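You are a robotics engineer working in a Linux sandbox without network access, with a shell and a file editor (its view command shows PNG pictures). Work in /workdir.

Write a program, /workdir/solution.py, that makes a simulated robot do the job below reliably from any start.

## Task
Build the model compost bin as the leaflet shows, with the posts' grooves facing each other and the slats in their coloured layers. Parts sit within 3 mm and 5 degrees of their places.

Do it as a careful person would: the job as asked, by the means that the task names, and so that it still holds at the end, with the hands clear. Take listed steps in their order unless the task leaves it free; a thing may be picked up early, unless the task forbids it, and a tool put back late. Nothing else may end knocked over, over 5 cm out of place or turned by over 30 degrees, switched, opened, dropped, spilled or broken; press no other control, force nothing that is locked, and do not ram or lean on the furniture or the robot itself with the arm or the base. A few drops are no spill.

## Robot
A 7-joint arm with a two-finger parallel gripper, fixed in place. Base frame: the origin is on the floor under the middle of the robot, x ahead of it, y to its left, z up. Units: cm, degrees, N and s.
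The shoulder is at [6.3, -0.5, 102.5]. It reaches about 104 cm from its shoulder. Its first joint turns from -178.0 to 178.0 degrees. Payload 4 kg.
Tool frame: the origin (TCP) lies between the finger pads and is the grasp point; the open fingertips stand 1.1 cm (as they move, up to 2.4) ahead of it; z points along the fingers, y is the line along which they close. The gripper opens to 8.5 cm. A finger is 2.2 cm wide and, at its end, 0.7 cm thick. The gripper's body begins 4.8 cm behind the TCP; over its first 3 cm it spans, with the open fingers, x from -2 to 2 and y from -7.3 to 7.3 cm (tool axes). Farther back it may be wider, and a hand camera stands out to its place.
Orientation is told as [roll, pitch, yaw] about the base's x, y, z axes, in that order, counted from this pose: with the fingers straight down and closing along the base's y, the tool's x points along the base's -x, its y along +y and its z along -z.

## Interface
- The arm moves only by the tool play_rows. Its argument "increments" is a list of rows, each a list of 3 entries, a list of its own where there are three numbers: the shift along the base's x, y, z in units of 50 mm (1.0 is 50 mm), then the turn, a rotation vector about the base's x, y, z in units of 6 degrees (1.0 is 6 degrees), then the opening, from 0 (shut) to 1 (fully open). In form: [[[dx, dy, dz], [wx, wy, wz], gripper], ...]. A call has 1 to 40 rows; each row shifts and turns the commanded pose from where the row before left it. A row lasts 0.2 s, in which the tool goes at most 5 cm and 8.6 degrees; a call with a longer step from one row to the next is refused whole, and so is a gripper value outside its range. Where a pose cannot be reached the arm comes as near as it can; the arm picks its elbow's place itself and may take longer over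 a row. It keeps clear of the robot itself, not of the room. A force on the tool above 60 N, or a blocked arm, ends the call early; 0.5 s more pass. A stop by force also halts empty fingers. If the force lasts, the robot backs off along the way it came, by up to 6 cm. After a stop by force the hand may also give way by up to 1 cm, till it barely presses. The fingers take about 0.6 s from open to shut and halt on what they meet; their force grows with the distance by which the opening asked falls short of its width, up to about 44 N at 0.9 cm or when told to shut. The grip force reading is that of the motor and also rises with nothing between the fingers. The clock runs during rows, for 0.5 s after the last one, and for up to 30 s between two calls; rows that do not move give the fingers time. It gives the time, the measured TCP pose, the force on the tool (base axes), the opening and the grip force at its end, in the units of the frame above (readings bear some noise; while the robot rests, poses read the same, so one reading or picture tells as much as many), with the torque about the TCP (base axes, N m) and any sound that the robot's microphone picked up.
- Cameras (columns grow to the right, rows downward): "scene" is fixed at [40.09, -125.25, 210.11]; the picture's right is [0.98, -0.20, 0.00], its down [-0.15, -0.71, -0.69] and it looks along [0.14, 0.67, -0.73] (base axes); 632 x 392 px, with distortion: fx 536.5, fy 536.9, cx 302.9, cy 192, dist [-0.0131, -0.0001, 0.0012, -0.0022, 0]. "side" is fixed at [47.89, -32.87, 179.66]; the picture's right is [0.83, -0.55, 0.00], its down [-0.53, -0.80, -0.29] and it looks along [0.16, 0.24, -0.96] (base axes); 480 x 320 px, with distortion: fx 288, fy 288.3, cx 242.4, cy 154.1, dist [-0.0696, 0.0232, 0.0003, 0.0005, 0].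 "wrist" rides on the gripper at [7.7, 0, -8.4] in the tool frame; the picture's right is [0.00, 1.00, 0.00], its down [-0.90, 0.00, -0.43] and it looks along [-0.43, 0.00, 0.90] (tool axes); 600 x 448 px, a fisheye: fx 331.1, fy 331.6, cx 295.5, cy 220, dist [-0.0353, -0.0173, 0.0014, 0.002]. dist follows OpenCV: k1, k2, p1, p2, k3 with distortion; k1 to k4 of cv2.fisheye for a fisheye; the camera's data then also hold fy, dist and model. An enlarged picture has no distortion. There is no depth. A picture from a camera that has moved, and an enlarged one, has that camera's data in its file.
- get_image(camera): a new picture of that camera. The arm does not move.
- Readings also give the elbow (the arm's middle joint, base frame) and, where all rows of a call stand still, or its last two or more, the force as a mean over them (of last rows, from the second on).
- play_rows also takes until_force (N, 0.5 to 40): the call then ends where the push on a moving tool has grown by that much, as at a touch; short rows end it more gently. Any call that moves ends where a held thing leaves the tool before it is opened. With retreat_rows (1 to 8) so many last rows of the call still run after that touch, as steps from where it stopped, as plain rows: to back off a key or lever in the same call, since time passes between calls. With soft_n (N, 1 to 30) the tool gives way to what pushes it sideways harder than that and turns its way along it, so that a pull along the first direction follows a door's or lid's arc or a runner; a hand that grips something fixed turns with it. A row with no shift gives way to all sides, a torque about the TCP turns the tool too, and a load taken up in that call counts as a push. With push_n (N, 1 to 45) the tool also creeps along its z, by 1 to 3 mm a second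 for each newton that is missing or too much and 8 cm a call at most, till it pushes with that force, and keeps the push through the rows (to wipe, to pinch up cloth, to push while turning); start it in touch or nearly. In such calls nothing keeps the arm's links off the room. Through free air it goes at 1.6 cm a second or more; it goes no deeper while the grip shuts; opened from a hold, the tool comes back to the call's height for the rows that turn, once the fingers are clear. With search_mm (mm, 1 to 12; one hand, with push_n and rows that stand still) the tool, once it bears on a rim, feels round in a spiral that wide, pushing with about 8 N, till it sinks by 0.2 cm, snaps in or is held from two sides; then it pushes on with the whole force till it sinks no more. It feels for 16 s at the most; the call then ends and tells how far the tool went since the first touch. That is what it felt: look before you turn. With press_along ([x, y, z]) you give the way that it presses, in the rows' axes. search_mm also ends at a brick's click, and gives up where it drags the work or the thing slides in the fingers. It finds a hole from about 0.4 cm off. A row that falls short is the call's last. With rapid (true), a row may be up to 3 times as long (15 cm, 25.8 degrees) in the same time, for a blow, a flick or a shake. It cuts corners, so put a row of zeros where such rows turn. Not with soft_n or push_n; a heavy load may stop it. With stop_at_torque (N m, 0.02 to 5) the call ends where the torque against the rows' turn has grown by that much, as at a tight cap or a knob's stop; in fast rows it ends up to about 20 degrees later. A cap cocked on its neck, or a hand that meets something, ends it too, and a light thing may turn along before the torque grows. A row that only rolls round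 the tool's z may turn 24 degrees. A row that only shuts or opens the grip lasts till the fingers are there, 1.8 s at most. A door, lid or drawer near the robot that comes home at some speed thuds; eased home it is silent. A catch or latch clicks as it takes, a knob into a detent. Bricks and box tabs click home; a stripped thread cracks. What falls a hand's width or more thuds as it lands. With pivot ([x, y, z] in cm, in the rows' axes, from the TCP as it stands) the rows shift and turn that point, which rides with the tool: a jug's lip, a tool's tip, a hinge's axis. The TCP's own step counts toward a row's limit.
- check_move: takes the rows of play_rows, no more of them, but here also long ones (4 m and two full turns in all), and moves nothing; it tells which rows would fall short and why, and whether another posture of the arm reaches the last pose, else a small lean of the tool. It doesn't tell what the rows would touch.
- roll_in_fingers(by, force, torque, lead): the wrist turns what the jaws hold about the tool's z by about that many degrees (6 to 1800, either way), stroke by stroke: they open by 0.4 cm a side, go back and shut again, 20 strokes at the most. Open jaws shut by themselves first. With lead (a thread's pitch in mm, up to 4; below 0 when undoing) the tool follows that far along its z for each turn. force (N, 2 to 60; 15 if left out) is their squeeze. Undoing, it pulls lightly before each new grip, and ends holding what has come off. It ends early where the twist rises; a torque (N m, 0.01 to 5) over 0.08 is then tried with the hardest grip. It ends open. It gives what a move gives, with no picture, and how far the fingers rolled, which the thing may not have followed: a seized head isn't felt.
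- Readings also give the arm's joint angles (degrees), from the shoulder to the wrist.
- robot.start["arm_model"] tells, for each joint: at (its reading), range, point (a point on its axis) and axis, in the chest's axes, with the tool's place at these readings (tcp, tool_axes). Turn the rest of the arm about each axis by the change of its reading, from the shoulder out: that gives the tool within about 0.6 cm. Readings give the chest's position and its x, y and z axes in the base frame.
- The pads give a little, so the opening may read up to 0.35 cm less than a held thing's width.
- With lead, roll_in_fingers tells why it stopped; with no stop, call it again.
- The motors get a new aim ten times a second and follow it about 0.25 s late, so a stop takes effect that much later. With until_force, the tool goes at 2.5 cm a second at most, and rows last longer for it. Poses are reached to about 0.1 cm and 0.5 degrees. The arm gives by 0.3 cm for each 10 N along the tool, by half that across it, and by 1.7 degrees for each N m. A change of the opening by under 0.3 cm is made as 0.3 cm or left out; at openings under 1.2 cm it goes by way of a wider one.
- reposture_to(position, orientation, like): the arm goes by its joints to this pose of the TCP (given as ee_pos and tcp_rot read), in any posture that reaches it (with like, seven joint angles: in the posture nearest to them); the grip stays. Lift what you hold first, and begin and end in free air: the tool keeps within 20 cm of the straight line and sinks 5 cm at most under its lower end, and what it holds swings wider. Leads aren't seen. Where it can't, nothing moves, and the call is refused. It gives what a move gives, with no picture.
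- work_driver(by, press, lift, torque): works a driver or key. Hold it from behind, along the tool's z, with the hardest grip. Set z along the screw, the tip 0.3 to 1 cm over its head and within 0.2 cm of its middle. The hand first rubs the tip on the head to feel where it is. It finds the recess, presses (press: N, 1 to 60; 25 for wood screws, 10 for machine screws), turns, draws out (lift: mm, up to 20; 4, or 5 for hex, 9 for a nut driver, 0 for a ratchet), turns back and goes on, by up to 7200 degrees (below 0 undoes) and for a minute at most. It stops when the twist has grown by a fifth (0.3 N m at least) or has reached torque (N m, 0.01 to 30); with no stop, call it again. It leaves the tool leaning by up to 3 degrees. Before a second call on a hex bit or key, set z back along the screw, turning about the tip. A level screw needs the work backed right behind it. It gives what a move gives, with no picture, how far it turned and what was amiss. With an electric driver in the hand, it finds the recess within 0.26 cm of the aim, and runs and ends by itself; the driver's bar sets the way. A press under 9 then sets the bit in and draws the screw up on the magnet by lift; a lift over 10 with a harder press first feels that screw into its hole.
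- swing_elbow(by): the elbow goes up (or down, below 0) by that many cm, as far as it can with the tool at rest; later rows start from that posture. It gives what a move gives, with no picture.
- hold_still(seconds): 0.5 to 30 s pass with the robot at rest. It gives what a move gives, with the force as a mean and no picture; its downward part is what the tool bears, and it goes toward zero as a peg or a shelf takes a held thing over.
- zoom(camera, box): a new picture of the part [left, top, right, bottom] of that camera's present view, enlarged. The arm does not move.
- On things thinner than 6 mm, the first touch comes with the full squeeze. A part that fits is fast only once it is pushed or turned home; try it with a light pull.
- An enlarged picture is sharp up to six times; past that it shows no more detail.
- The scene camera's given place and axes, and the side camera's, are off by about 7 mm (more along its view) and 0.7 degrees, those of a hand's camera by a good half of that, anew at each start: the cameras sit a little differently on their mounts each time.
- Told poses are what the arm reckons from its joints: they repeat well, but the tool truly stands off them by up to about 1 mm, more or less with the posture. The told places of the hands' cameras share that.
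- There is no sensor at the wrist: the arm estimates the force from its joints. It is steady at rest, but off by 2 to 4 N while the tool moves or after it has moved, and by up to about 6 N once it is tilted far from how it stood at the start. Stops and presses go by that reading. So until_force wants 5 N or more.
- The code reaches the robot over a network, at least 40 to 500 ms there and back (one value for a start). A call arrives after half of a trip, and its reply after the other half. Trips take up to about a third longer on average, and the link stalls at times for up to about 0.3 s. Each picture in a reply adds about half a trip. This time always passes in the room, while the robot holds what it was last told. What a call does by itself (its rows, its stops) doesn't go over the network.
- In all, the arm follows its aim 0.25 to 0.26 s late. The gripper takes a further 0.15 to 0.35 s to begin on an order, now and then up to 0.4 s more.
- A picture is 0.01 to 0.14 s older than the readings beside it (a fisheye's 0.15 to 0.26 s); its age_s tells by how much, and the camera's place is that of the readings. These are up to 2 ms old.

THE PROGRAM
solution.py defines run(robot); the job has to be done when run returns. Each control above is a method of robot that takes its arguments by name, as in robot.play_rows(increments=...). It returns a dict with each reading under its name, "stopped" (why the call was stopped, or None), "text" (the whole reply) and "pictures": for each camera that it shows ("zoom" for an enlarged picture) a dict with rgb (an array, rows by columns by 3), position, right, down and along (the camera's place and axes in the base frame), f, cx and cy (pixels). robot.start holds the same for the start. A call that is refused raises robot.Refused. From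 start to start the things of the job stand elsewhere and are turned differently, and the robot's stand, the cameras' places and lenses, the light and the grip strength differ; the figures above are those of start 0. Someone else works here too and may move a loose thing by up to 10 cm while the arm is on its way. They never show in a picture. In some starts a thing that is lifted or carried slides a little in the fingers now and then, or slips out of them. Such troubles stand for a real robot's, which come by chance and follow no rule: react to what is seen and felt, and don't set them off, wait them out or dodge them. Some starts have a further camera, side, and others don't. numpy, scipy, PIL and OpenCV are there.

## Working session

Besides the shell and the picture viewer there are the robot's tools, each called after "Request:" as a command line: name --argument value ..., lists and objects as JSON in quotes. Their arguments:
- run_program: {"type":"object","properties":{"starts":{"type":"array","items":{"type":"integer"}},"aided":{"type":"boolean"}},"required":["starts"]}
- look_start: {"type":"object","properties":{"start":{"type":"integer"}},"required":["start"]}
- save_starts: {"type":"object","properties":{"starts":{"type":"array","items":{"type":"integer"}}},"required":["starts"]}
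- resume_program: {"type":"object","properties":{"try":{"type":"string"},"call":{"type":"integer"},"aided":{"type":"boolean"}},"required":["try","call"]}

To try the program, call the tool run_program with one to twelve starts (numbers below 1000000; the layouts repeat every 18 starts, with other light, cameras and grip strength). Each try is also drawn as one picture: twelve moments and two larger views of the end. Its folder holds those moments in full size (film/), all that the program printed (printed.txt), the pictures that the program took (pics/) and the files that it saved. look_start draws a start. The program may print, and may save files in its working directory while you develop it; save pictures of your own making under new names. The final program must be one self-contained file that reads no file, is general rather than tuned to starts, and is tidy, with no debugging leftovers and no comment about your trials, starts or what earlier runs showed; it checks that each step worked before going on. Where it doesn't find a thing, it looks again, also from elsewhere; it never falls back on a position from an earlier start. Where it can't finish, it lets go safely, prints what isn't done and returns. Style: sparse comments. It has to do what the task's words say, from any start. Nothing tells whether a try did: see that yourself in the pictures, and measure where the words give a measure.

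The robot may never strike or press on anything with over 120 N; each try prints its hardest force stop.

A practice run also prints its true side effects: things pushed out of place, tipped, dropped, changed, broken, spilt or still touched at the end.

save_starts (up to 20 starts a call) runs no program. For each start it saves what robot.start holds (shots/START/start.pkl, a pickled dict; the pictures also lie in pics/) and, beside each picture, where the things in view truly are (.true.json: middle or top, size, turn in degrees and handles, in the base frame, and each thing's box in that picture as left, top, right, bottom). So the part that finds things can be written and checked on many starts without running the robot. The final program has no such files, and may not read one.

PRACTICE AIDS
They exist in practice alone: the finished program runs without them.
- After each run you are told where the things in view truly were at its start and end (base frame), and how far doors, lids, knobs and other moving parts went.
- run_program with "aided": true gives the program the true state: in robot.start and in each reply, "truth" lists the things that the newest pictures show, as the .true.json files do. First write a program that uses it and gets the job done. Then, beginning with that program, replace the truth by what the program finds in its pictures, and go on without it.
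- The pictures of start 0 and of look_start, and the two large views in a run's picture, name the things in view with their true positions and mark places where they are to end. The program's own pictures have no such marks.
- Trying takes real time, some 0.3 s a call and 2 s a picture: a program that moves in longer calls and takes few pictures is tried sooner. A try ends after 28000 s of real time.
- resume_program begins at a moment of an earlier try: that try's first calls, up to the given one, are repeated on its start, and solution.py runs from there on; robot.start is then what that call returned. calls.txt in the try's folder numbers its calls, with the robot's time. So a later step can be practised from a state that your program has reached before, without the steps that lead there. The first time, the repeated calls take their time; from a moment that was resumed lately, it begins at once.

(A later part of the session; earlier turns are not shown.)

```bash
cd /workdir && cat src/g_job.py; cat src/z_dbg.py; cat build.py
```

```text
# ---------------------------------------------------------------- choosing the next move

STAGES = [[('post', k) for k in range(4)], [('tube',)], *[[('slat', k, layer) for k in range(4)] for layer in range(3)],
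          [('lid',)], [('thermometer',)]]
LIFT = {'post': 2.5, 'tube': 2.5, 'slat': 3.8, 'lid': 2.5, 'thermometer': 2.5}
LYING = {'post': ry(90), 'tube': ry(90), 'slat': rx(90), 'lid': rz(0), 'thermometer': ry(90 - REST_TILT)}
REGRASP, DEAD_END, ANY_COST = 8.0, 45.0, 80.0


class Site:
    """Where a part goes: the landmarks that fix the place, how deep the part sinks in, and the cost from there on."""

    def __init__(self, goal, depth=0.0, landmarks=(), key=None, settled=None):
        self.goal, self.depth, self.landmarks, self.key, self.settled, self.cost = goal, depth, landmarks, key, settled or goal, 0.0

    def goals(self, kind):
        return self.goal() @ (yaws(4) if kind == 'post' and not self.key else TWINS[kind])


def upright_at(point, heading):
    return pose(point, rz(heading))


def recess(kind, T, depth, key=None, posture=np.eye(4)):
    mouth = Part(kind, T)
    return Site(lambda: upright_at(mouth.T[:3, 3] - depth * UP, bearing(mouth.T[:3, 0])) @ posture, depth, [mouth], key)


def resting(shape, axes):
    """The pose with these axes that has the shape on the ground, its middle over the origin."""
    T = turned(axes) @ pose(-shape.middle)
    return raised(T, -carry(T, shape.skin)[:, 2].min())


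def reach_of(part):
    return norm((part.middle - SHOULDER)[:2])


def handled(part):
    """The pose to take a part in: a far slat is tipped towards the robot within the play of its slot."""
    away = carry(inv(part.T), SHOULDER)[1]
    if part.kind != 'slat' or not part.upright or abs(away) < 69:
        return part.T
    return part.T @ pose(0.55 * UP, rx(-4 * np.sign(away))) @ pose(-0.55 * UP)


def label(key):
    return '%s slat' % COLOURS[key[2]] if key[0] == 'slat' else key[0]


class Planner(Finder):
    def __init__(self, robot):
        super().__init__(robot)
        self.failed_grasps = []

    def site(self, key):
        kind, base = key[0], self.base.T
        level = base[2, 3]
        if kind == 'post':
            a, b = CORNERS[key[1]]
            return recess('socket', base @ pose([PITCH * a, PITCH * b, 0], rz(90 * key[1])), SOCKET_DEPTH, key)
        if kind == 'tube':
            return recess('hole', base, SOCKET_DEPTH, key)
        if kind == 'slat':
            posts = [self.built['post', k % 4] for k in (key[1], key[1] + 1)]

            def in_grooves():
                a, b = carry(posts[0].T, [0.8, 0, POST_H]), carry(posts[1].T, [0, 0.8, POST_H])
                return upright_at([*(a + b)[:2] / 2, level + SLAT_H * key[2]], bearing(b - a))

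            return Site(in_grooves, POST_H - SOCKET_DEPTH - SLAT_H * key[2], posts, key)
        tube = self.built['tube',]
        height, depth = (POST_H, TUBE_H - POST_H) if kind == 'lid' else (TUBE_H, STEM_L)
        return Site(lambda: upright_at([*carry(tube.T, TUBE_H * UP)[:2], level - SOCKET_DEPTH + height], bearing(base[:3, 0])),
                    depth, [tube], key)

    def open_sites(self):
        keys = next((keys for keys in STAGES if any(k not in self.built for k in keys)), [])
        return [self.site(k) for k in keys if k not in self.built]

    def adopt(self):
        """Counts the loose parts that sit in their places as built."""
        for site, part in itertools.product(self.open_sites(), self.loose):
            if part.name == label(site.key) and part in self.loose and site.key not in self.built:
                goal = site.goal()
                off = Solids(placed(goal, part.shape.solids)).distances(part.skin).min(0).max()
                if off < 0.4 and (part.kind != 'post' or norm(difference(goal, part.T)[1]) < 5):
                    log('  adopted', site.key, '%.2f' % off, np.r_[difference(nearest(site.goals(part.kind), part.T), part.T)])  #DBG
                    self.loose.remove(part)
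                    self.built[site.key] = part
                    return self.adopt()

    def things(self, part):
        return [s for p in self.parts() if p is not part and p.kind not in FLAT for s in p.solids()]

    def room_for(self, part, axes):
        """The part's pose with these axes on the roomiest free place, if there is any."""
        holes = [s for r in self.recesses() for s in r.solids(0.6)] if part.kind == 'thermometer' else []
        things, T, found = Solids(self.things(part) + holes), resting(part.shape, axes), []
        for flat in self.flats()[part.kind not in ('post', 'tube'):]:
            for step in itertools.product(np.linspace(-0.8, 0.8, 9), np.linspace(-0.8, 0.8, 9), [0]):
                place = carry(flat.T, step * flat.shape.solids[0][1])
                points = carry(shifted(T, place), part.shape.skin)
                room = things.gap(points, 8.0) if over(flat, points, -0.2).all() else 0
                if room > 1.0:
                    found.append((self.hazard(place) + strain(pose(place + 5 * UP, attitude(0))) - room / 2, place))
        return shifted(T, min(found, key=lambda f: f[0])[1]) if found else None

    def empty_recesses(self, part):
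        things = Solids(self.things(part))
        return [r for r in self.recesses() if r.kind == RECESSES[part.kind] and things.gap(r.skin + UP) > 0.8]

    def rests(self, part):
        """Sites to put a part down and take it anew, each list a step further from the bin."""
        if part.kind in RECESSES:
            empty = sorted(self.empty_recesses(part), key=lambda r: abs(reach_of(r) - 52))
            yield [recess(r.kind, r.T, SLOT_DEPTH) for r in empty[:4]]
            if part.kind == 'slat':
                yield [recess(r.kind, r.T, SLOT_DEPTH, None, resting(part.shape, ry(-90))) for r in empty]
        sites = []
        for heading in range(0, {'slat': 180, 'lid': 90}.get(part.kind, 360), 30):
            T = self.room_for(part, rz(heading) @ LYING[part.kind])
            if T is not None:
                sites.append(Site(lambda T=T: T))
                if part.kind == 'thermometer' and part.T[2, 2] < -0.5:
                    tip_up = T @ pose(-DIAL_R * T[2, :3] * [1, 1, 0]) @ turned(ry(REST_TILT + 10)) @ pose(DIAL_R * T[2, :3] * [1, 1, 0])
                    tip_up = raised(tip_up, carry(T, part.shape.skin)[:, 2].min() - carry(tip_up, part.shape.skin)[:, 2].min())
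                    sites.append(Site(lambda T=tip_up: T, settled=lambda T=T: T))
        yield sites

    def clearance(self, part, T):
        """How far a part must rise from T to come free."""
        world, points = self.world(part), carry(T, part.shape.skin)
        return next((h for h in np.arange(LIFT[part.kind], 12, 0.5) if world.gap(points + h * UP) > 0.1), LIFT[part.kind])

    def transfer(self, part, T, sites, bound):
        """Cost, grasp, goal and site of the cheapest move of a part from T, or as it is held."""
        options = [(goal, site) for site in sites if site.cost < bound for goal in site.goals(part.kind)]
        if not options:
            return None
        world, grasps = self.world(part), GRASPS[part.kind]
        if T is None:
            grasps, lift, around = Grasp(inv(self.grip)[None], [self.arm.width], np.zeros(1)), 0, None
        else:
            lift, around = self.clearance(part, T), world.plus(placed(T, part.shape.solids))
            for failed in self.failed_grasps:
                unlike = norm((T @ grasps.G - failed) * [3, 3, 3, 0.5], axis=(1, 2))
                grasps = grasps._replace(cost=grasps.cost + 6 * np.exp(-unlike ** 2))
        best = best_transfer(T, lift, grasps, [goal for goal, _ in options], [site.cost for _, site in options],
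                             sites[0].depth, around, world, bound)
        return best and (*best[:2], *options[best[2]])

    def journey(self, part, T, sites, direct=True):
        """The first move of the cheapest way to one of the sites, with as many rests as it takes."""
        levels = [sites]
        best = self.transfer(part, T, sites, ANY_COST) if direct else None
        rests = self.rests(part)
        while not best or best[0] > REGRASP * len(levels):
            level = next(rests, None)
            if level is None:
                break
            for rest in level:
                onward = DEAD_END
                for later in levels:
                    onward = (self.transfer(part, rest.settled(), later, onward) or [onward])[0]
                rest.cost = REGRASP + onward
            levels.append(level)
            best = self.transfer(part, T, level, best[0] if best else ANY_COST) or best
        return best

    def make_room(self, stuck):
        """A move that takes a neighbouring slat away from a part that the hand cannot get at."""
        def distance(thing):
            return Solids(thing.solids()).gap(stuck.skin, 30.0)

        slats = [p for p in self.loose if p.kind == 'slat' and p.upright and p is not stuck and distance(p) < 9]
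        for slat in sorted(slats, key=distance):
            sites = []
            for r in self.empty_recesses(slat):
                if distance(r) > distance(slat) + 3:
                    sites.append(recess(r.kind, r.T, SLOT_DEPTH))
                    sites[-1].cost = 40 / distance(r)
            move = self.transfer(slat, handled(slat), sites, ANY_COST)
            if move:
                return slat, move
        return None

    def plan(self):
        """The part to move next and its move; fallen parts go first, then the hardest to reach."""
        sites = self.open_sites()
        parts = sorted((p for p in self.loose if p.name == label(sites[0].key)), key=lambda p: (p.upright, -reach_of(p)))
        if not parts:
            self.unsure = True
            raise Trouble('no %s is in view' % label(sites[0].key))
        for part in parts:
            move = self.journey(part, handled(part), sites)
            if move:
                return part, move
        plan = self.make_room(parts[0])
        if not plan:
            self.lose(parts[0])
            raise Trouble('the hand cannot get at the %s' % parts[0].name)
        return plan


# ---------------------------------------------------------------- picking and placing

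# The points of each part that enter first, and how far they may be off.
LEADING = {'post': (rectangle(1.2, 1.2, 0), 0.08), 'tube': ([[0, 0, 0]], 0.08), 'lid': ([[0, 0, 0]], 0.12),
           'slat': (rectangle(6.35, 0.3, 0), 0.18), 'thermometer': ([[0, 0, -STEM_L]], 0.25)}
PROBES = [(0, 0), (0, 0), (1, 0), (-1, 0), (0, 0.7), (0, -0.7), (2, 0), (-2, 0)]
MAX_SETBACKS, MAX_IDLE_STEPS = 5, 24


class Job(Planner):
    def pick(self, part, grasp):
        """Returns False, with the hand empty, if the part has to be planned for again."""
        arm = self.arm
        arm.set_opening(grasp.width + PLAY)
        if self.inspect(handled(part) @ grasp.G, [part]) > 1.0:
            return False
        seen_from, at = arm.tool, handled(part) @ grasp.G
        self.travel(backed(at, BACK_OFF))
        if norm(difference(seen_from, arm.tool)[0]) > 4:
            known, change = part.T, self.measure(part)
            if change is None or change > 0.6:
                self.lose(part)
                return False
            part.T = known

        def give_up(reason):
            arm.set_opening(grasp.width + PLAY)
            self.held = None
            self.failed_grasps.append(at)
            self.lose(part)
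            arm.move(backed(arm.aim, BACK_OFF), pace=1.5)
            raise Trouble(reason % part.name)

        to_the_floor = 0.2 if grasp.width == SLAT_H else 0.0
        if not arm.follow([raised(at, -to_the_floor)], 0.5, until_force=12):
            give_up('the hand met something on the way to the %s')
        arm.set_opening(0)
        log('  closed', arm.width, arm.reply['finger_force'], arm.force, np.r_[difference(at, arm.tool)])  #DBG
        if not max(0.1, grasp.width - 0.45) < arm.width < grasp.width + 0.25:
            give_up('the fingers missed the %s')
        self.held, self.grip, arm.loaded = part, pose(carry(inv(arm.tool), at[:3, 3]) * [1, 0, 1]) @ inv(grasp.G), True
        way_out = self.clearance(part, part.T) * (handled(part)[:3, 2] if part.upright else UP)
        if not arm.follow([shifted(arm.aim, way_out)], 0.5, until_force=25):
            give_up('the %s did not come up with the hand')
        return True

    def lower(self, goal, depth):
        """Feels the held part in through the mouth and down; returns how high over its seat it stopped."""
        arm, middle = self.arm, self.held.shape.middle
        sag = arm.tool[2, 3] - arm.aim[2, 3]

        def height(tool):
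            return (carry(tool @ self.grip, middle) - carry(goal, middle))[2]

        for level in [*np.arange(depth - 0.45, 0.5, -1.6), -0.25]:
            free = arm.follow([raised(arm.aim, level - height(arm.aim) - sag)], 0.3, until_force=14)
            log('    h %.2f' % level, np.r_[difference(arm.aim, arm.tool)], arm.force, arm.reply['wrist_torque'])  #DBG
            if not free or height(arm.tool) - level > 0.22:
                break
        return height(arm.tool)

    def insert(self, site, goal):
        arm, part = self.arm, self.held
        points, play = LEADING[part.kind]
        if slant(goal[:3, 2]) > 5:
            points = part.shape.skin[carry(resting(part.shape, goal[:3, :3]), part.shape.skin)[:, 2] < 0.05]
        for probe in PROBES:
            if site.landmarks:
                self.inspect(raised(goal, site.depth) @ inv(self.grip), site.landmarks)
            else:
                self.travel(raised(goal, 3) @ inv(self.grip))
            self.measure_grip()
            goal = nearest(site.goals(part.kind), goal)
            above = raised(goal, site.depth + 0.8) @ inv(self.grip)
            above = shifted(above, rz(bearing(above[:3, 1]) - 90) @ [*probe, 0] * play)
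            self.travel(above)
            if site.landmarks:
                arm.settle(above, carry(self.grip, points), 0.3 * play)
            short = self.lower(goal, site.depth)
            log('  lowered to %.2f' % short, probe)  #DBG
            if short < np.clip(0.4 * site.depth, 0.5, 0.9):
                return goal
            arm.follow([raised(arm.aim, above[2, 3] + 1.0 - arm.aim[2, 3])], 0.6)
        raise Trouble('the %s does not go in' % part.name)

    def release(self, T, rise):
        arm = self.arm
        arm.follow([raised(arm.aim, max(0.0, arm.tool[2, 3] - arm.aim[2, 3] - 0.05))])
        self.held.T, self.held = T, None
        arm.set_opening(arm.width + 1.0)
        arm.move(raised(arm.aim, rise), pace=1.5)

    def place(self, goal, site):
        """Puts the held part in a site, and looks at how it sits."""
        part = self.held
        part.hints = [part.T, goal]
        goal = self.insert(site, goal)
        tool = self.arm.tool
        self.release(site.settled() @ inv(site.goal()) @ goal, max(4.0, site.depth + 1.5) if part.kind == 'slat' else 4.0)
        if site.key:
            self.inspect(tool, [part], fitted=True)
            self.adopt()
        if part in self.loose:
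            self.lose(part)

    def let_go(self):
        """Lowers the held part till it touches, and opens the hand."""
        arm, part = self.arm, self.held
        low = carry(arm.aim, self.load())[:, 2].min()
        arm.follow([raised(arm.aim, TABLE - 0.3 - low)], 0.5, until_force=8)
        self.release(arm.tool @ self.grip, 4.0)
        self.lose(part)

    def put_down(self, anywhere):
        part = self.held
        move = None if anywhere else self.journey(part, None, self.open_sites(), False)
        note_move(self, part, move)  #DBG
        if move:
            return self.place(*move[2:])
        T = self.room_for(part, (self.arm.tool @ self.grip)[:3, :3])
        if T is not None:
            self.travel(raised(T, 3) @ inv(self.grip))
        self.let_go()

    def withdraw(self):
        """Raises the hand clear, and finds out whether it still holds its part."""
        arm, part = self.arm, self.held
        arm.loaded = False
        arm.follow([arm.aim] * 3)
        if part and arm.width < 0.1:
            part.hints, part.T, self.held = [part.T] + part.hints[-1:], arm.tool @ self.grip, None
            self.lose(part)
        if self.held:
            arm.loaded = True
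            arm.follow([raised(arm.aim, self.clearance(part, arm.tool @ self.grip))], 0.6, until_force=25)
        else:
            above = lifted(arm.aim, arm.aim[2, 3] + TABLE + 20 - carry(arm.aim, self.body())[:, 2].min())
            arm.follow([raised(arm.aim, 2.0)] + ([] if above is None else [above]), 2.0, until_force=25)

    def step(self):
        self.refresh()
        self.adopt()
        save_state(self)  #DBG
        if self.open_sites():
            part, move = self.plan()
            note_move(self, part, move)  #DBG
            if self.pick(part, move[1]):
                self.place(*move[2:])

    def to_do(self):
        return [label(key) for keys in STAGES for key in keys if key not in self.built]

    def build(self):
        """Works through the leaflet; returns why it gave up, if it did."""
        setbacks, idle, least, reason = 0, 0, len(self.to_do()), 'no headway'
        restore(self)  #DBG
        while self.to_do() and setbacks <= MAX_SETBACKS and idle <= MAX_IDLE_STEPS:
            try:
                if setbacks:
                    self.withdraw()
                if self.held:
                    self.put_down(setbacks > 2)
                else:
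                    self.step()
                setbacks = 0
            except (Trouble, self.robot.Refused) as trouble:
                log('TROUBLE', trouble, 't', self.arm.reply['time_s'], 'call', DBG['calls'], self.arm.tool[:3, 3])  #DBG
                print('trouble:', trouble)  #DBG
                setbacks, reason = setbacks + 1, trouble
            idle, least = (0, len(self.to_do())) if len(self.to_do()) < least else (idle + 1, least)
        return reason

    def finish(self):
        for action in (self.withdraw, lambda: self.held and self.let_go(), self.withdraw):
            with contextlib.suppress(Trouble, self.robot.Refused):
                action()


def run(robot):
    robot = start_log(robot)  #DBG
    job = Job(robot)
    try:  #DBG
        reason = job.build()
        job.finish()
    finally:  #DBG
        end_log(job)  #DBG
    if job.to_do():
        print('Not done (%s): %s' % (reason, ', '.join(job.to_do())))


def overlay(v, items, sc=1):
    im = cv2.resize(v.rgb, None, fx=sc, fy=sc, interpolation=cv2.INTER_CUBIC)
    for shape, T, others, col in items:
        for a, b in (v.project(carry(T, v.visible(shape, T, others))) + 0.5) * sc - 0.5:
            a, b = a + 0.2 * (b - a), b + 0.2 * (a - b)
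            cv2.line(im, tuple((a * 16).astype(int)), tuple((b * 16).astype(int)), col, 1, cv2.LINE_AA, 4)
    return np.ascontiguousarray(im[::-1, ::-1, ::-1])


import os, pickle, time
np.set_printoptions(precision=2, suppress=True, linewidth=200)
DBG = dict(n=0, lines=[], shots=[], t0=time.time(), dir='.')


RESUME = None
DBG['calls'] = 0


class Counted:
    def __init__(self, robot):
        self.robot, self.start, self.Refused, self.last = robot, robot.start, robot.Refused, None

    def __getattr__(self, name):
        def call(**k):
            t = time.time()
            self.last = getattr(self.robot, name)(**k)
            DBG['calls'] += 1
            DBG['wait'] = DBG.get('wait', 0) + time.time() - t
            return self.last
        return call


def start_log(robot):
    DBG.update(n=0, lines=[], shots=[], grips=[], states={}, t0=time.time(), calls=0)
    return Counted(robot)


def save_state(job):
    def pack(p):
        return (p.kind, p.colour, p.T)
    if job.base and not job.held:
        DBG['states'][DBG['calls']] = dict(base=pack(job.base), fixtures=list(map(pack, job.fixtures)), loose=list(map(pack, job.loose)),
                                           built={k: pack(p) for k, p in job.built.items()}, homes=list(job.homes), mount=job.mount, white=job.white)


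def unpack_state(job, st):
    def part(t):
        return Part(t[0], t[2], t[1])
    job.base, job.fixtures, job.loose = part(st['base']), list(map(part, st['fixtures'])), list(map(part, st['loose']))
    job.built = {k: part(t) for k, t in st['built'].items()}
    job.homes, job.mount, job.white, job.calibrated = st['homes'], st['mount'], st['white'], True


def restore(job):
    if RESUME is None:
        return
    import base64
    st, stale = pickle.loads(base64.b64decode(RESUME))
    unpack_state(job, st)
    job.arm.opening = job.arm.width
    job.unsure = stale


def keep_grip(part, T, sigma, pads, found, scene):
    truth = [t for t in (scene.robot.last.get('truth') or []) if norm(np.array(t.get('centre', t.get('middle', [0, 0, 0]))) - carry(T, part.shape.middle)) < 2.5]
    DBG['grips'].append(dict(shot=len(DBG['shots']) - 1, kind=part.kind, T=T, sigma=sigma, pads=pads, found=found, truth=truth))
    if truth:
        c = np.array(truth[0].get('centre', truth[0].get('middle')))
        log('     truth - prior', pads[:3, :3].T @ (c - carry(T, part.shape.middle)), 'truth - found', pads[:3, :3].T @ (c - carry(found, part.shape.middle)), {k: v for k, v in truth[0].items() if k not in ('name', 'centre', 'box', 'middle')})


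def log(*a):
    DBG['lines'].append(' '.join(str(x) for x in a))
    with open(DBG['dir'] + '/log.txt', 'a') as f:
        f.write(DBG['lines'][-1] + '\n')


def keep_shot(shot, scene):
    DBG['shots'].append(({k: v for k, v in shot.items() if k != 'rgb'}, scene.arm.tool, scene.arm.width))


def show(tag, views, shape, T0, T, others, share, frame=None, always=False):
    if not always and (len(views) > 3 or views and views[0].fisheye is not None):
        log('  (%s share %.2f)' % (tag, share), T[:3, 3], '%.1f' % bearing(T[:3, 0]))
        return
    DBG['n'] += 1
    d = np.array(difference(T0, T))
    if frame is not None:
        M = inv(frame) @ T @ inv(T0) @ frame
        d = np.array(difference(np.eye(4), M))
    log('  [%03d] %s share %.2f' % (DBG['n'], tag, share), 'shot', len(DBG['shots']), T[:3, 3], '%.1f' % bearing(T[:3, 0]), 'moved', d.ravel())
    if views:
        im = np.hstack([overlay(v, [(shape, T, others, (255, 0, 0))]) for v in views])
        cv2.putText(im, '%03d %s %.2f' % (DBG['n'], tag, share), (4, 18), 0, 0.6, (255, 0, 255), 2)
        cv2.imwrite(DBG['dir'] + '/f%03d.jpg' % DBG['n'], im, [1, 88])


def show_all(scene, views):
    DBG['n'] += 1
    ims = [overlay(v, [(p.shape, p.T, scene.screens(p), (255, 0, 0)) for p in scene.parts()]) for v in views]
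    ims = [cv2.copyMakeBorder(im, 0, 600 - im.shape[0], 0, 600 - im.shape[1], 0) for im in ims]
    ims += [ims[0] * 0] * (-len(ims) % 4)
    cv2.imwrite(DBG['dir'] + '/f%03d.jpg' % DBG['n'], np.vstack([np.hstack(ims[k:k + 4]) for k in range(0, len(ims), 4)]), [1, 88])
    log('  [%03d] survey' % DBG['n'], sorted(p.name for p in scene.parts()), 'real %.0f' % (time.time() - DBG['t0']))
    DBG.setdefault('surveys', []).append([(p.kind, p.colour, p.T) for p in scene.parts()])


def note_reply(reply):
    extra = [l for l in reply['text'].splitlines() if any(w in l.lower() for w in ('sound', 'thud', 'click', 'short', 'left the', 'slid', 'slip'))]
    if reply['stopped'] or extra:
        log('   !! t %.1f' % reply['time_s'], reply['stopped'], extra)


def end_log(job):
    pickle.dump(dict(shots=DBG['shots'], mount=job.mount, camera=job.camera, surveys=DBG.get('surveys'), grips=DBG['grips'], states=DBG['states'], lumps=DBG.get('lumps'), white=job.white), open('dbg.pkl', 'wb'))
    print('built', len(job.built), 'real %.0f s' % (time.time() - DBG['t0']), 'waiting %.0f' % DBG['wait'], 'sim', job.arm.reply['time_s'], 'pics', len(DBG['shots']))


def pack_scene(job):
    return [(p.kind, p.colour, p.T) for p in job.parts()]


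def truth_of(job):
    return job.robot.last.get('truth') or []


def true_place(job, part, T):
    c = carry(T, part.shape.middle)
    near = [t for t in truth_of(job) if part.kind in t.get('name', '')]
    if not near:
        return ''
    t = min(near, key=lambda t: norm(np.array(t.get('centre', t.get('middle'))) - c))
    return 'truth - found %s %s' % (np.array(t.get('centre', t.get('middle'))) - c, {k: v for k, v in t.items() if k not in ('centre', 'box', 'middle')})


def note_lump(job, part, views, votes, centre, found):
    log('   lump', part.name, centre, 'shots', len(DBG['shots']) - len(views), len(DBG['shots']), found and (found[0], found[1][2]))
    DBG.setdefault('lumps', []).append(dict(shots=list(range(len(DBG['shots']) - len(views), len(DBG['shots']))), kind=part.kind, colour=part.colour,
                                            T=part.T, hints=list(part.hints), centre=centre, scene=pack_scene(job), truth=truth_of(job)))


def note_move(job, part, move):
    if move:
        cost, grasp, goal, site = move
        at = job.arm.tool if job.held else part.T @ grasp.G
        log('==', site.key or 'rest z%.0f %s' % (slant(goal[:3, 2]), goal[:2, 3]), part.name, part.middle, 'z%.0f' % slant(part.T[:3, 2]), 'cost %.1f' % cost,
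            'leans %.0f %.0f' % tuple((180 - slant(T[:3, 2])) * np.sign(T[2, 0] + 0.001) for T in (at, goal @ grasp.G)), 'w %.1f' % grasp.width, grasp.G[:3, 3],
            't', job.arm.reply['time_s'], 'real %.0f' % (time.time() - DBG['t0']), 'call', DBG['calls'])


DROPS = {}


def note_path(job, path):
    """Practice harness: lets go of the load somewhere along chosen carries."""
    if not job.held or len(path) < 4:
        return
    low = [carry(T, job.load())[:, 2].min() - TABLE for T in path]
    log('   carry', len(path), 'heights %.1f %.1f %.1f' % (min(low), np.median(low), max(low)))
    seed = int(abs(job.robot.start['ee_pos'][0] * 1000 + job.mount[0] * 1e6))
    rng = DBG.setdefault('rng', np.random.default_rng(seed))
    name = job.held.kind
    if job.held.upright and rng.random() < DROPS.get(name, 0) and DBG.get('dropped', 0) < DROPS.get('most', 99):
        DBG['dropped'] = DBG.get('dropped', 0) + 1
        k = int(rng.integers(1, len(path) + 1))
        arm = job.arm
        rows = []
        for A, B in zip([arm.aim] + path[:k], path[:k]):
            shift, turn = difference(A, B)
            n = int(max(norm(shift) / 3.0, norm(turn) / 8)) + 1
            rows += [[(shift / n / 5).tolist(), (turn / n / 6).tolist(), 0.0]] * n
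        for r in range(max(0, len(rows) - 2), len(rows)):
            rows[r] = rows[r][:2] + [min(1.0, (arm.width + 1.5) / FULL_OPENING)]
        rows += [[[0, 0, 0], [0, 0, 0], rows[-1][2]]] * 4 + [[[0, 0, 0], [0, 0, 0], 0.0]] * 5
        for r in range(0, len(rows), 40):
            arm.read(job.robot.play_rows(increments=rows[r:r + 40]))
        arm.aim = arm.tool
        log('   HARNESS dropped the', job.held.name, 'at', k, 'of', len(path), arm.tool[:3, 3], 'height %.1f' % low[k - 1])
        raise Trouble('harness drop')
import glob,sys,re
dev='--final' not in sys.argv
txt=''.join(open(f).read() for f in sorted(glob.glob('/workdir/src/[a-y]_*.py')))
if dev:
    import os
    txt+=''.join(open(f).read() for f in sorted(glob.glob('/workdir/src/z_*.py')))
    open('/workdir/sol.py','w').write(txt)
    if '--drops' in sys.argv:
        txt=txt.replace('DROPS = {}','DROPS = dict(%s)'%sys.argv[sys.argv.index('--drops')+1])
    if '--resume' in sys.argv:
        import pickle,base64
        run,call=sys.argv[sys.argv.index('--resume')+1:][:2]
        st=pickle.load(open(f'/workdir/runs/{run}/dbg.pkl','rb'))['states']
        k=max(c for c in st if c<=int(call)); print('state of call',k,'built',len(st[k]['built']))
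        txt=txt.replace('RESUME = None','RESUME = %r'%base64.b64encode(pickle.dumps((st[k],'--stale' in sys.argv))))
else:
    txt=''.join(l for l in txt.splitlines(True) if '#DBG' not in l)
    txt=txt.replace('        reason = job.build()\n        job.finish()','    reason = job.build()\n    job.finish()')
if '--lib' not in sys.argv: open('/workdir/solution.py','w').write(txt)
print(len(txt.splitlines()),'lines')
```

```bash
cd /workdir && python build.py && cat summ.py
```

```text
2036 lines
import sys,re
for r in sys.argv[1:]:
    print('#####',r)
    for l in open(r+'/log.txt'):
        l=l.rstrip()
        m=re.search(r'lowered to (\S+) (.*)',l)
        bad=m and (float(m[1])>0.3 or m[2]!='(0, 0)')
        sh=re.match(r'  \[\d+\] .* share (\S+)',l)
        if '!!' in l or 'TROUBLE' in l or bad or l.startswith('== None') or 'thermometer' in l and l.startswith('==') or (sh and float(sh[1])<0.7) or ('tight' in l and float(l.split()[3])>float(l.split()[1])+0.04): print(l[:200])
```

Request:
run_program --starts '[0,3]' --aided true

```text
start 0: the program ran to its end; ended at 1207 s after 624 calls; force stops 0; side effects: none; picture: runs/016_start0/film.png
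truly, at the start (base frame, cm): compost bin base middle [64.1, -9.5, 75.1], turned -94.0 degrees; brown slat middle [73.5, 11.0, 76.0], turned -90.0 degrees; brown slat middle [78.5, 11.0, 76.0], turned -90.0 degrees; brown slat middle [53.5, 11.0, 76.0], turned -90.0 degrees; brown slat middle [58.5, 11.0, 76.0], turned -90.0 degrees; green slat middle [58.5, 26.7, 76.0], turned -90.0 degrees; green slat middle [63.5, 26.7, 76.0], turned -90.0 degrees; green slat middle [68.5, 26.7, 76.0], turned -90.0 degrees; green slat middle [68.5, 11.0, 76.0], turned -90.0 degrees; yellow slat middle [53.5, 26.7, 76.0], turned -90.0 degrees; yellow slat middle [78.5, 26.7, 76.0], turned -90.0 degrees; yellow slat middle [63.5, 11.0, 76.0], turned -90.0 degrees; yellow slat middle [73.5, 26.7, 76.0], turned -90.0 degrees; grooved post middle [53.0, -26.0, 79.9], turned -3.0 degrees; grooved post middle [52.7, -32.8, 79.9], turned -93.0 degrees; grooved post middle [52.3, -39.6, 79.9], turned 177.0 degrees
truly, at the end (base frame, cm): compost bin base middle [64.1, -9.5, 75.1], turned -94.0 degrees; brown slat middle [57.2, -9.1, 77.8], turned 86.0 degrees; brown slat middle [71.1, -9.9, 77.8], turned -94.0 degrees; brown slat middle [64.6, -2.5, 77.8], turned 176.0 degrees; brown slat middle [63.7, -16.5, 77.8], turned -4.0 degrees; green slat middle [63.7, -16.5, 81.0], turned -4.0 degrees; green slat middle [64.5, -2.5, 81.0], turned 176.0 degrees; green slat middle [71.1, -9.9, 81.0], turned 87.0 degrees; green slat middle [57.1, -9.1, 81.0], turned 86.0 degrees; yellow slat middle [57.1, -9.1, 84.2], turned -94.0 degrees; yellow slat middle [71.1, -10.0, 84.2], turned 87.0 degrees; yellow slat middle [64.6, -2.6, 84.2], turned -4.0 degrees; yellow slat middle [63.7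, -16.5, 84.2], turned 176.0 degrees; grooved post middle [56.7, -16.0, 80.3], turned -4.0 degrees; grooved post middle [57.6, -2.1, 80.3], turned -94.0 degrees; grooved post middle [70.7, -16.9, 80.3], turned 86.0 degrees
built 19 real 1627 s waiting 1540 sim 1207.1 pics 131

start 3: the program ran to its end; ended at 2562 s after 1242 calls; force stops 0; side effects: none; picture: runs/016_start3/film.png
truly, at the start (base frame, cm): compost bin base middle [56.6, -9.6, 75.1], turned 90.0 degrees; brown slat middle [68.5, 11.0, 76.0], turned -90.0 degrees; brown slat middle [73.5, 11.0, 76.0], turned -90.0 degrees; brown slat middle [48.5, 11.0, 76.0], turned -90.0 degrees; brown slat middle [53.5, 11.0, 76.0], turned -90.0 degrees; green slat middle [53.5, 26.7, 76.0], turned -90.0 degrees; green slat middle [58.5, 26.7, 76.0], turned -90.0 degrees; green slat middle [63.5, 26.7, 76.0], turned -90.0 degrees; green slat middle [63.5, 11.0, 76.0], turned -90.0 degrees; yellow slat middle [48.5, 26.7, 76.0], turned -90.0 degrees; yellow slat middle [73.5, 26.7, 76.0], turned -90.0 degrees; yellow slat middle [58.5, 11.0, 76.0], turned -90.0 degrees; yellow slat middle [68.5, 26.7, 76.0], turned -90.0 degrees; grooved post middle [48.4, -27.2, 79.9], turned -4.0 degrees; grooved post middle [48.0, -34.0, 79.9], turned -94.0 degrees; grooved post middle [47.5, -40.8, 79.9], turned 176.0 degrees
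truly, at the end (base frame, cm): compost bin base middle [56.6, -9.6, 75.1], turned 90.0 degrees; brown slat middle [49.6, -9.8, 77.8], turned -90.0 degrees; brown slat middle [63.6, -9.6, 77.8], turned 90.0 degrees; brown slat middle [56.6, -16.6, 77.8], turned -179.0 degrees; brown slat middle [56.5, -2.7, 77.8], turned -179.0 degrees; green slat middle [56.5, -2.7, 81.0], turned 1.0 degrees; green slat middle [49.6, -9.8, 81.0], turned 90.0 degrees; green slat middle [63.6, -9.6, 81.0], turned -90.0 degrees; green slat middle [56.6, -16.7, 81.0], turned 1.0 degrees; yellow slat middle [56.5, -2.6, 84.2], turned -180.0 degrees; yellow slat middle [56.7, -16.7, 84.2], turned -180.0 degrees; yellow slat middle [49.6, -9.7, 84.2], turned -90.0 degrees; yellow slat middle [63.6, -9.6, 84.2], turned 90.0 degrees; grooved post middle [63.6, -2.6, 80.3], turned -179.0 degrees; grooved post middle [63.6, -16.6, 80.3], turned 90.0 degrees; grooved post middle [49.6, -16.7, 80.3], turned 0.0 degrees
trouble: the thermometer is not where it was
trouble: the hand cannot get at the thermometer
trouble: the hand cannot get at the thermometer
trouble: no thermometer is in view
trouble: no thermometer is in view
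trouble: no thermometer is in view
built 18 real 3020 s waiting 2803 sim 2561.8 pics 339
Not done (no thermometer is in view): thermometer
```

View /workdir/runs/016_start3/film.png

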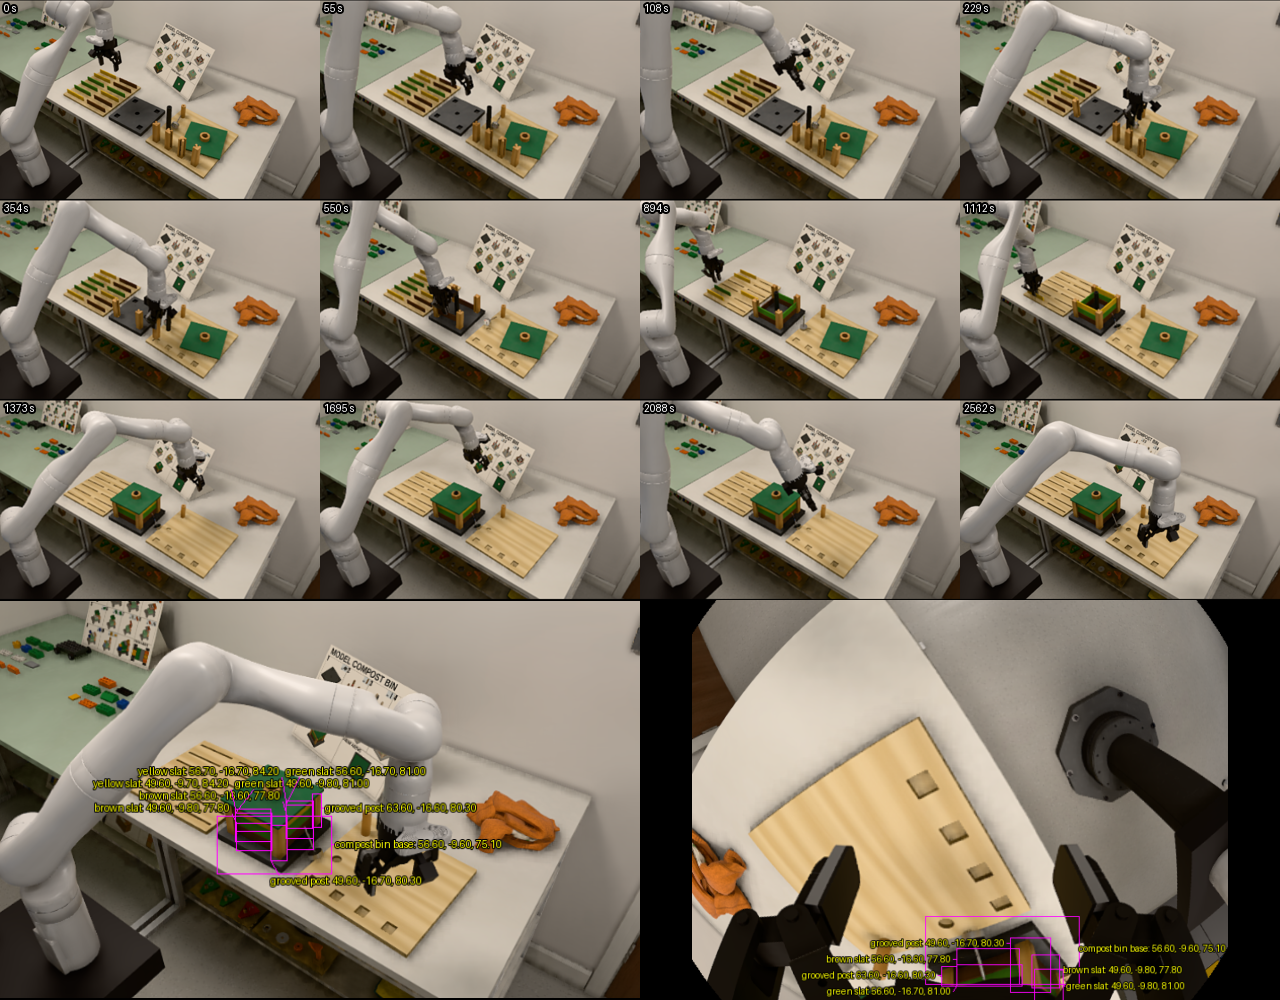

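```bash
cd /workdir && sed -i "s/== None/== rest/" summ.py && python summ.py runs/016_start0 runs/016_start3 | cut -c1-220 | head -120
```

```text
##### runs/016_start0
     tight 0.92 loose 0.97 [-0.1  -0.04 -0.04  0.22 -0.76 -0.02]
     tight 0.83 loose 0.90 [-0.03  0.01 -0.12  0.21  1.14 -0.1 ]
  [033] refit brown slat share 0.62 shot 53 [73.5  11.05 74.48] 90.0 moved [-0.04 -0.03  0.04 -0.06 -0.01 -0.  ]
  [054] refit green slat share 0.62 shot 76 [71.17 -9.87 79.57] -93.6 moved [-0.01  0.    0.05  0.02 -0.05 -0.09]
  [055] refit green slat share 0.62 shot 76 [71.17 -9.87 79.57] -93.6 moved [-0.01  0.    0.05  0.02 -0.05 -0.09]
     tight 0.68 loose 0.82 [ 0.06  0.01 -0.55  0.07 -4.51 -0.03]
  lowered to 3.11 (0, 0)
  lowered to 3.12 (0, 0)
     tight 0.75 loose 0.92 [-0.2  -0.    0.19 -0.18  7.74  0.03]
  lowered to 3.08 (1, 0)
  lowered to 0.26 (-1, 0)
  [084] refit yellow slat share 0.67 shot 105 [71.15 -9.87 82.81] -93.7 moved [ 0.04 -0.    0.09  0.01 -0.07 -0.26]
  [085] refit yellow slat share 0.67 shot 105 [71.15 -9.87 82.81] -93.7 moved [ 0.04 -0.    0.09  0.01 -0.07 -0.26]
     tight 0.67 loose 0.94 [ 0.21 -0.04 -0.12 -0.11 -0.71 -0.08]
     tight 0.64 loose 0.83 [ 0.11 -0.03 -0.41 -0.15  2.57 -0.16]
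  [103] refit tube share 0.47 shot 123 [64.13 -9.45 74.78] -128.2 moved [ 0.04 -0.04 -0.08  0.14 -0.48 -1.56]
  [104] refit tube share 0.50 shot 123 [64.13 -9.45 74.79] -120.8 moved [ 0.04 -0.03 -0.07  0.11 -0.46  5.84]
  [105] refit tube share 0.58 shot 124 [64.08 -9.33 74.81] -126.5 moved [-0.01  0.08 -0.04  0.56 -0.21  0.11]
  [106] refit tube share 0.58 shot 124 [64.08 -9.33 74.81] -126.5 moved [-0.01  0.08 -0.04  0.56 -0.21  0.17]
== ('thermometer',) thermometer [ 67.43 -28.58  76.49] z77 cost 8.7 leans -15 72 w 3.6 [-1.18 -0.32  1.7 ] t 1150.3 real 1537 call 594
##### runs/016_start3
     tight 0.56 loose 0.91 [ 0.01  0.06  1.72 -0.23 -3.45  0.15]
     tight 0.62 loose 1.00 [-0.06  0.08  0.33 -0.01 -0.49  0.1 ]
  [026] grip tube share 0.69 shot 46 [60.24 -9.52 78.77] -119.5 moved [-0.05 -0.    0.04  0.36 -0.26  0.  ]
   !! t 554.1 stopped in row 5: the force on the tool changed by as much as was asked; the commanded pose now lies on the row's line, as far along as the tool got []
  lowered to 0.67 (0, 0)
  [039] refit brown slat share 0.69 shot 59 [53.52 10.96 74.49] 90.4 moved [ 0.01 -0.03  0.04 -0.17  0.    0.06]
  [040] refit brown slat share 0.69 shot 59 [53.52 10.96 74.49] 90.4 moved [ 0.01 -0.04  0.04 -0.17  0.    0.06]
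  [044] refit brown slat share 0.62 shot 63 [56.52 -2.68 76.21] 0.7 moved [ 0.01  0.03 -0.02  0.   -0.18 -0.16]
  [046] refit brown slat share 0.56 shot 64 [48.46 10.9  74.42] 90.1 moved [-0.07 -0.04  0.02 -0.06  0.01 -0.21]
  [047] refit brown slat share 0.62 shot 64 [48.47 10.9  74.42] 90.3 moved [-0.06 -0.03  0.02 -0.06  0.01 -0.1 ]
  [048] refit brown slat share 0.59 shot 65 [48.49 10.82 74.43] 90.4 moved [ 0.03 -0.08  0.01 -0.01  0.01  0.26]
  [049] refit brown slat share 0.59 shot 65 [48.49 10.82 74.43] 90.4 moved [ 0.03 -0.08  0.01 -0.01  0.01  0.26]
  [052] grip brown slat share 0.64 shot 68 [ 56.75 -23.76  90.66] -0.1 moved [ 0.14  0.07  0.02  0.03 -0.03  0.14]
  lowered to 0.35 (0, 0)
== ('thermometer',) thermometer [ 63.11 -29.16  77.05] z92 cost 6.9 leans -20 72 w 3.6 [-1.22  0.    1.7 ] t 1196.6 real 1556 call 559
  [099] refit thermometer share 0.02 shot 115 [ 60.55 -29.62  76.97] 10.7 moved [-0.    0.01  0.   -0.   -0.    0.13]
  [100] refit thermometer share 0.09 shot 115 [ 59.66 -28.44  76.97] 23.2 moved [-0.89  1.19  0.   -0.    0.   12.61]
  [101] refit thermometer share 0.02 shot 116 [ 60.45 -29.04  76.97] 10.1 moved [-0.1   0.59 -0.    0.   -0.   -0.44]
  [102] refit thermometer share 0.08 shot 116 [ 58.97 -28.31  76.97] 14.7 moved [-1.58  1.32 -0.    0.   -0.    4.18]
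TROUBLE the thermometer is not where it was t 1208.4 call 566 [ 62.13 -25.79  89.13]
  [103] thermometer share 0.18 shot 119 [ 58.53 -27.22  77.13] -82.6 moved [-0.12  0.04  0.05  0.29  0.79  0.3 ]
  [105] thermometer share 0.53 shot 138 [ 83.96 -16.9   75.96] -151.8 moved [-0.33 -2.96  0.21 -7.2  14.58 85.97]
TROUBLE the hand cannot get at the thermometer t 1345.0 call 636 [ 74.54 -13.95  89.47]
  [107] thermometer share 0.54 shot 139 [ 83.81 -16.87  77.09] 67.9 moved [-0.19 -1.93  1.34 -6.93 13.32 86.21]
  [109] thermometer share 0.20 shot 158 [ 93.61 -17.39  75.28] -0.0 moved [ 1.26 -0.69  0.08 -1.93  0.6   0.  ]
  [110] thermometer share 0.08 shot 159 [88.74 -8.5  75.43] -0.0 moved [ 0.14 -0.1   0.23  1.78 -2.56 -0.01]
  [112] thermometer share 0.43 shot 161 [ 84.09 -17.05  75.42] -108.6 moved [-1.09 -2.06 -0.4  -6.02 11.63 85.32]
  [113] thermometer share 0.53 shot 162 [ 83.84 -16.86  76.99] 68.1 moved [-0.16 -1.93  1.24 -6.89 13.24 86.16]
  [116] thermometer share 0.43 shot 181 [ 83.95 -16.9   76.26] -112.5 moved [-1.18 -1.96  0.44 -7.22 14.95 83.5 ]
  [117] thermometer share 0.05 shot 182 [85.51 -7.46 75.12] -0.0 moved [ 0.11  0.14 -0.08  0.51 -0.53  0.  ]
  [118] thermometer share 0.51 shot 183 [ 83.67 -16.85  77.43] 70.8 moved [-0.05 -1.34  1.68 -5.48 12.62 94.53]
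TROUBLE the hand cannot get at the thermometer t 1579.7 call 770 [ 73.66 -21.76  89.44]
  [121] thermometer share 0.54 shot 185 [ 83.83 -16.87  77.06] 67.9 moved [-0.11 -1.85  1.31 -6.9  13.25 86.21]
  [123] thermometer share 0.37 shot 204 [ 86.87 -10.84  75.7 ] 0.0 moved [-0.03 -0.04  0.5   0.52  1.85 -0.  ]
  [124] thermometer share 0.55 shot 205 [ 83.75 -16.79  77.04] 77.1 moved [-0.3  -2.15  1.29 -7.05 13.87 85.79]
  [126] thermometer share 0.42 shot 207 [ 83.4  -16.98  77.98] 71.6 moved [ 1.31  1.01  2.23 -4.43  8.18 87.94]
  [127] thermometer share 0.56 shot 208 [ 83.8  -16.87  77.05] 72.3 moved [ -1.9    0.4    1.85  83.89  59.51 -82.83]
  [130] thermometer share 0.18 shot 227 [ 95.   -17.93  75.34] -0.0 moved [ 1.9  -0.93  0.14 -1.84  0.38 -0.02]
  [131] thermometer share 0.44 shot 228 [ 83.89 -16.83  76.71] -108.1 moved [-1.11 -1.52  0.89 -5.18 11.92 93.16]
  [133] thermometer share 0.10 shot 230 [88.78 -4.74 75.24] 0.0 moved [-0.02  0.01  0.04  0.32  0.03  0.  ]
  [134] thermometer share 0.54 shot 231 [ 83.83 -16.86  76.97] 71.3 moved [-0.11 -1.84  1.22 -6.91 13.38 86.26]
TROUBLE no thermometer is in view t 1841.0 call 919 [ 72.35 -30.1   87.52]
  [137] thermometer share 0.30 shot 252 [ 38.29 -57.77  75.44] -0.2 moved [ -2.89  -3.31  -0.31  16.87   0.65 175.39]
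  [138] thermometer share 0.22 shot 255 [ 57.66 -23.33  76.16] 168.2 moved [-1.28  0.76  0.34 -0.41 -3.27 -7.4 ]
  [139] thermometer share 0.27 shot 258 [ 48.93 -19.85  76.02] 94.1 moved [  1.94   3.4    0.2   10.33 -10.45  94.31]
  [140] thermometer share 0.32 shot 261 [ 40.6  -53.63  76.43] 9.3 moved [  2.35  -3.23   0.62 -19.15  -1.07 178.57]
  [143] thermometer share 0.29 shot 278 [ 41.11 -54.03  75.22] -175.1 moved [-0.07  0.43 -0.53 -0.98 -2.34 -3.95]
  [144] thermometer share 0.27 shot 281 [ 47.58 -24.22  75.65] 86.1 moved [ -0.32  -4.06  -0.17   1.96   1.58 -96.45]
  [145] thermometer share 0.24 shot 284 [ 59.03 -22.85  75.97] 162.1 moved [  0.08   1.24   0.15  -0.64   0.24 -18.62]
  [146] thermometer share 0.30 shot 287 [ 38.27 -50.96  75.55] 0.1 moved [ 0.01 -0.11 -0.27 -0.04  3.72  0.43]
TROUBLE no thermometer is in view t 2190.4 call 1079 [ 41.73 -49.67  91.75]
  [149] thermometer share 0.29 shot 304 [ 48.62 -19.85  75.9 ] 96.1 moved [ 0.63  0.3   0.08 10.56 -9.07 86.1 ]
  [150] thermometer share 0.22 shot 307 [ 58.99 -22.88  75.84] 163.4 moved [ -0.05   1.22   0.03  -1.15  -2.49 -18.38]
  [151] thermometer share 0.29 shot 310 [ 38.29 -57.81  75.47] -0.3 moved [ -2.89  -3.35  -0.28  17.05   0.7  175.49]
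  [152] thermometer share 0.30 shot 313 [ 75.61 -26.47  75.2 ] -101.0 moved [ 0.04 -1.22 -0.74  3.44 -0.1  -1.68]
  [155] thermometer share 0.25 shot 330 [ 57.72 -23.26  76.24] 168.9 moved [-1.22  0.83  0.42 -0.72 -4.22 -8.64]
  [156] thermometer share 0.30 shot 333 [ 38.3  -57.86  75.46] -0.4 moved [ -2.88  -3.4   -0.29  17.15   0.65 175.25]
  [157] thermometer share 0.31 shot 336 [ 47.61 -24.21  76.02] 89.2 moved [  0.42  -0.97   0.21   0.91   1.35 -89.05]
  [158] thermometer share 0.34 shot 339 [ 40.59 -53.73  76.51] -4.5 moved [-0.05 -0.14  0.57 -0.34 -0.16  4.08]
TROUBLE no thermometer is in view t 2547.3 call 1238 [ 41.76 -49.59  91.69]
```

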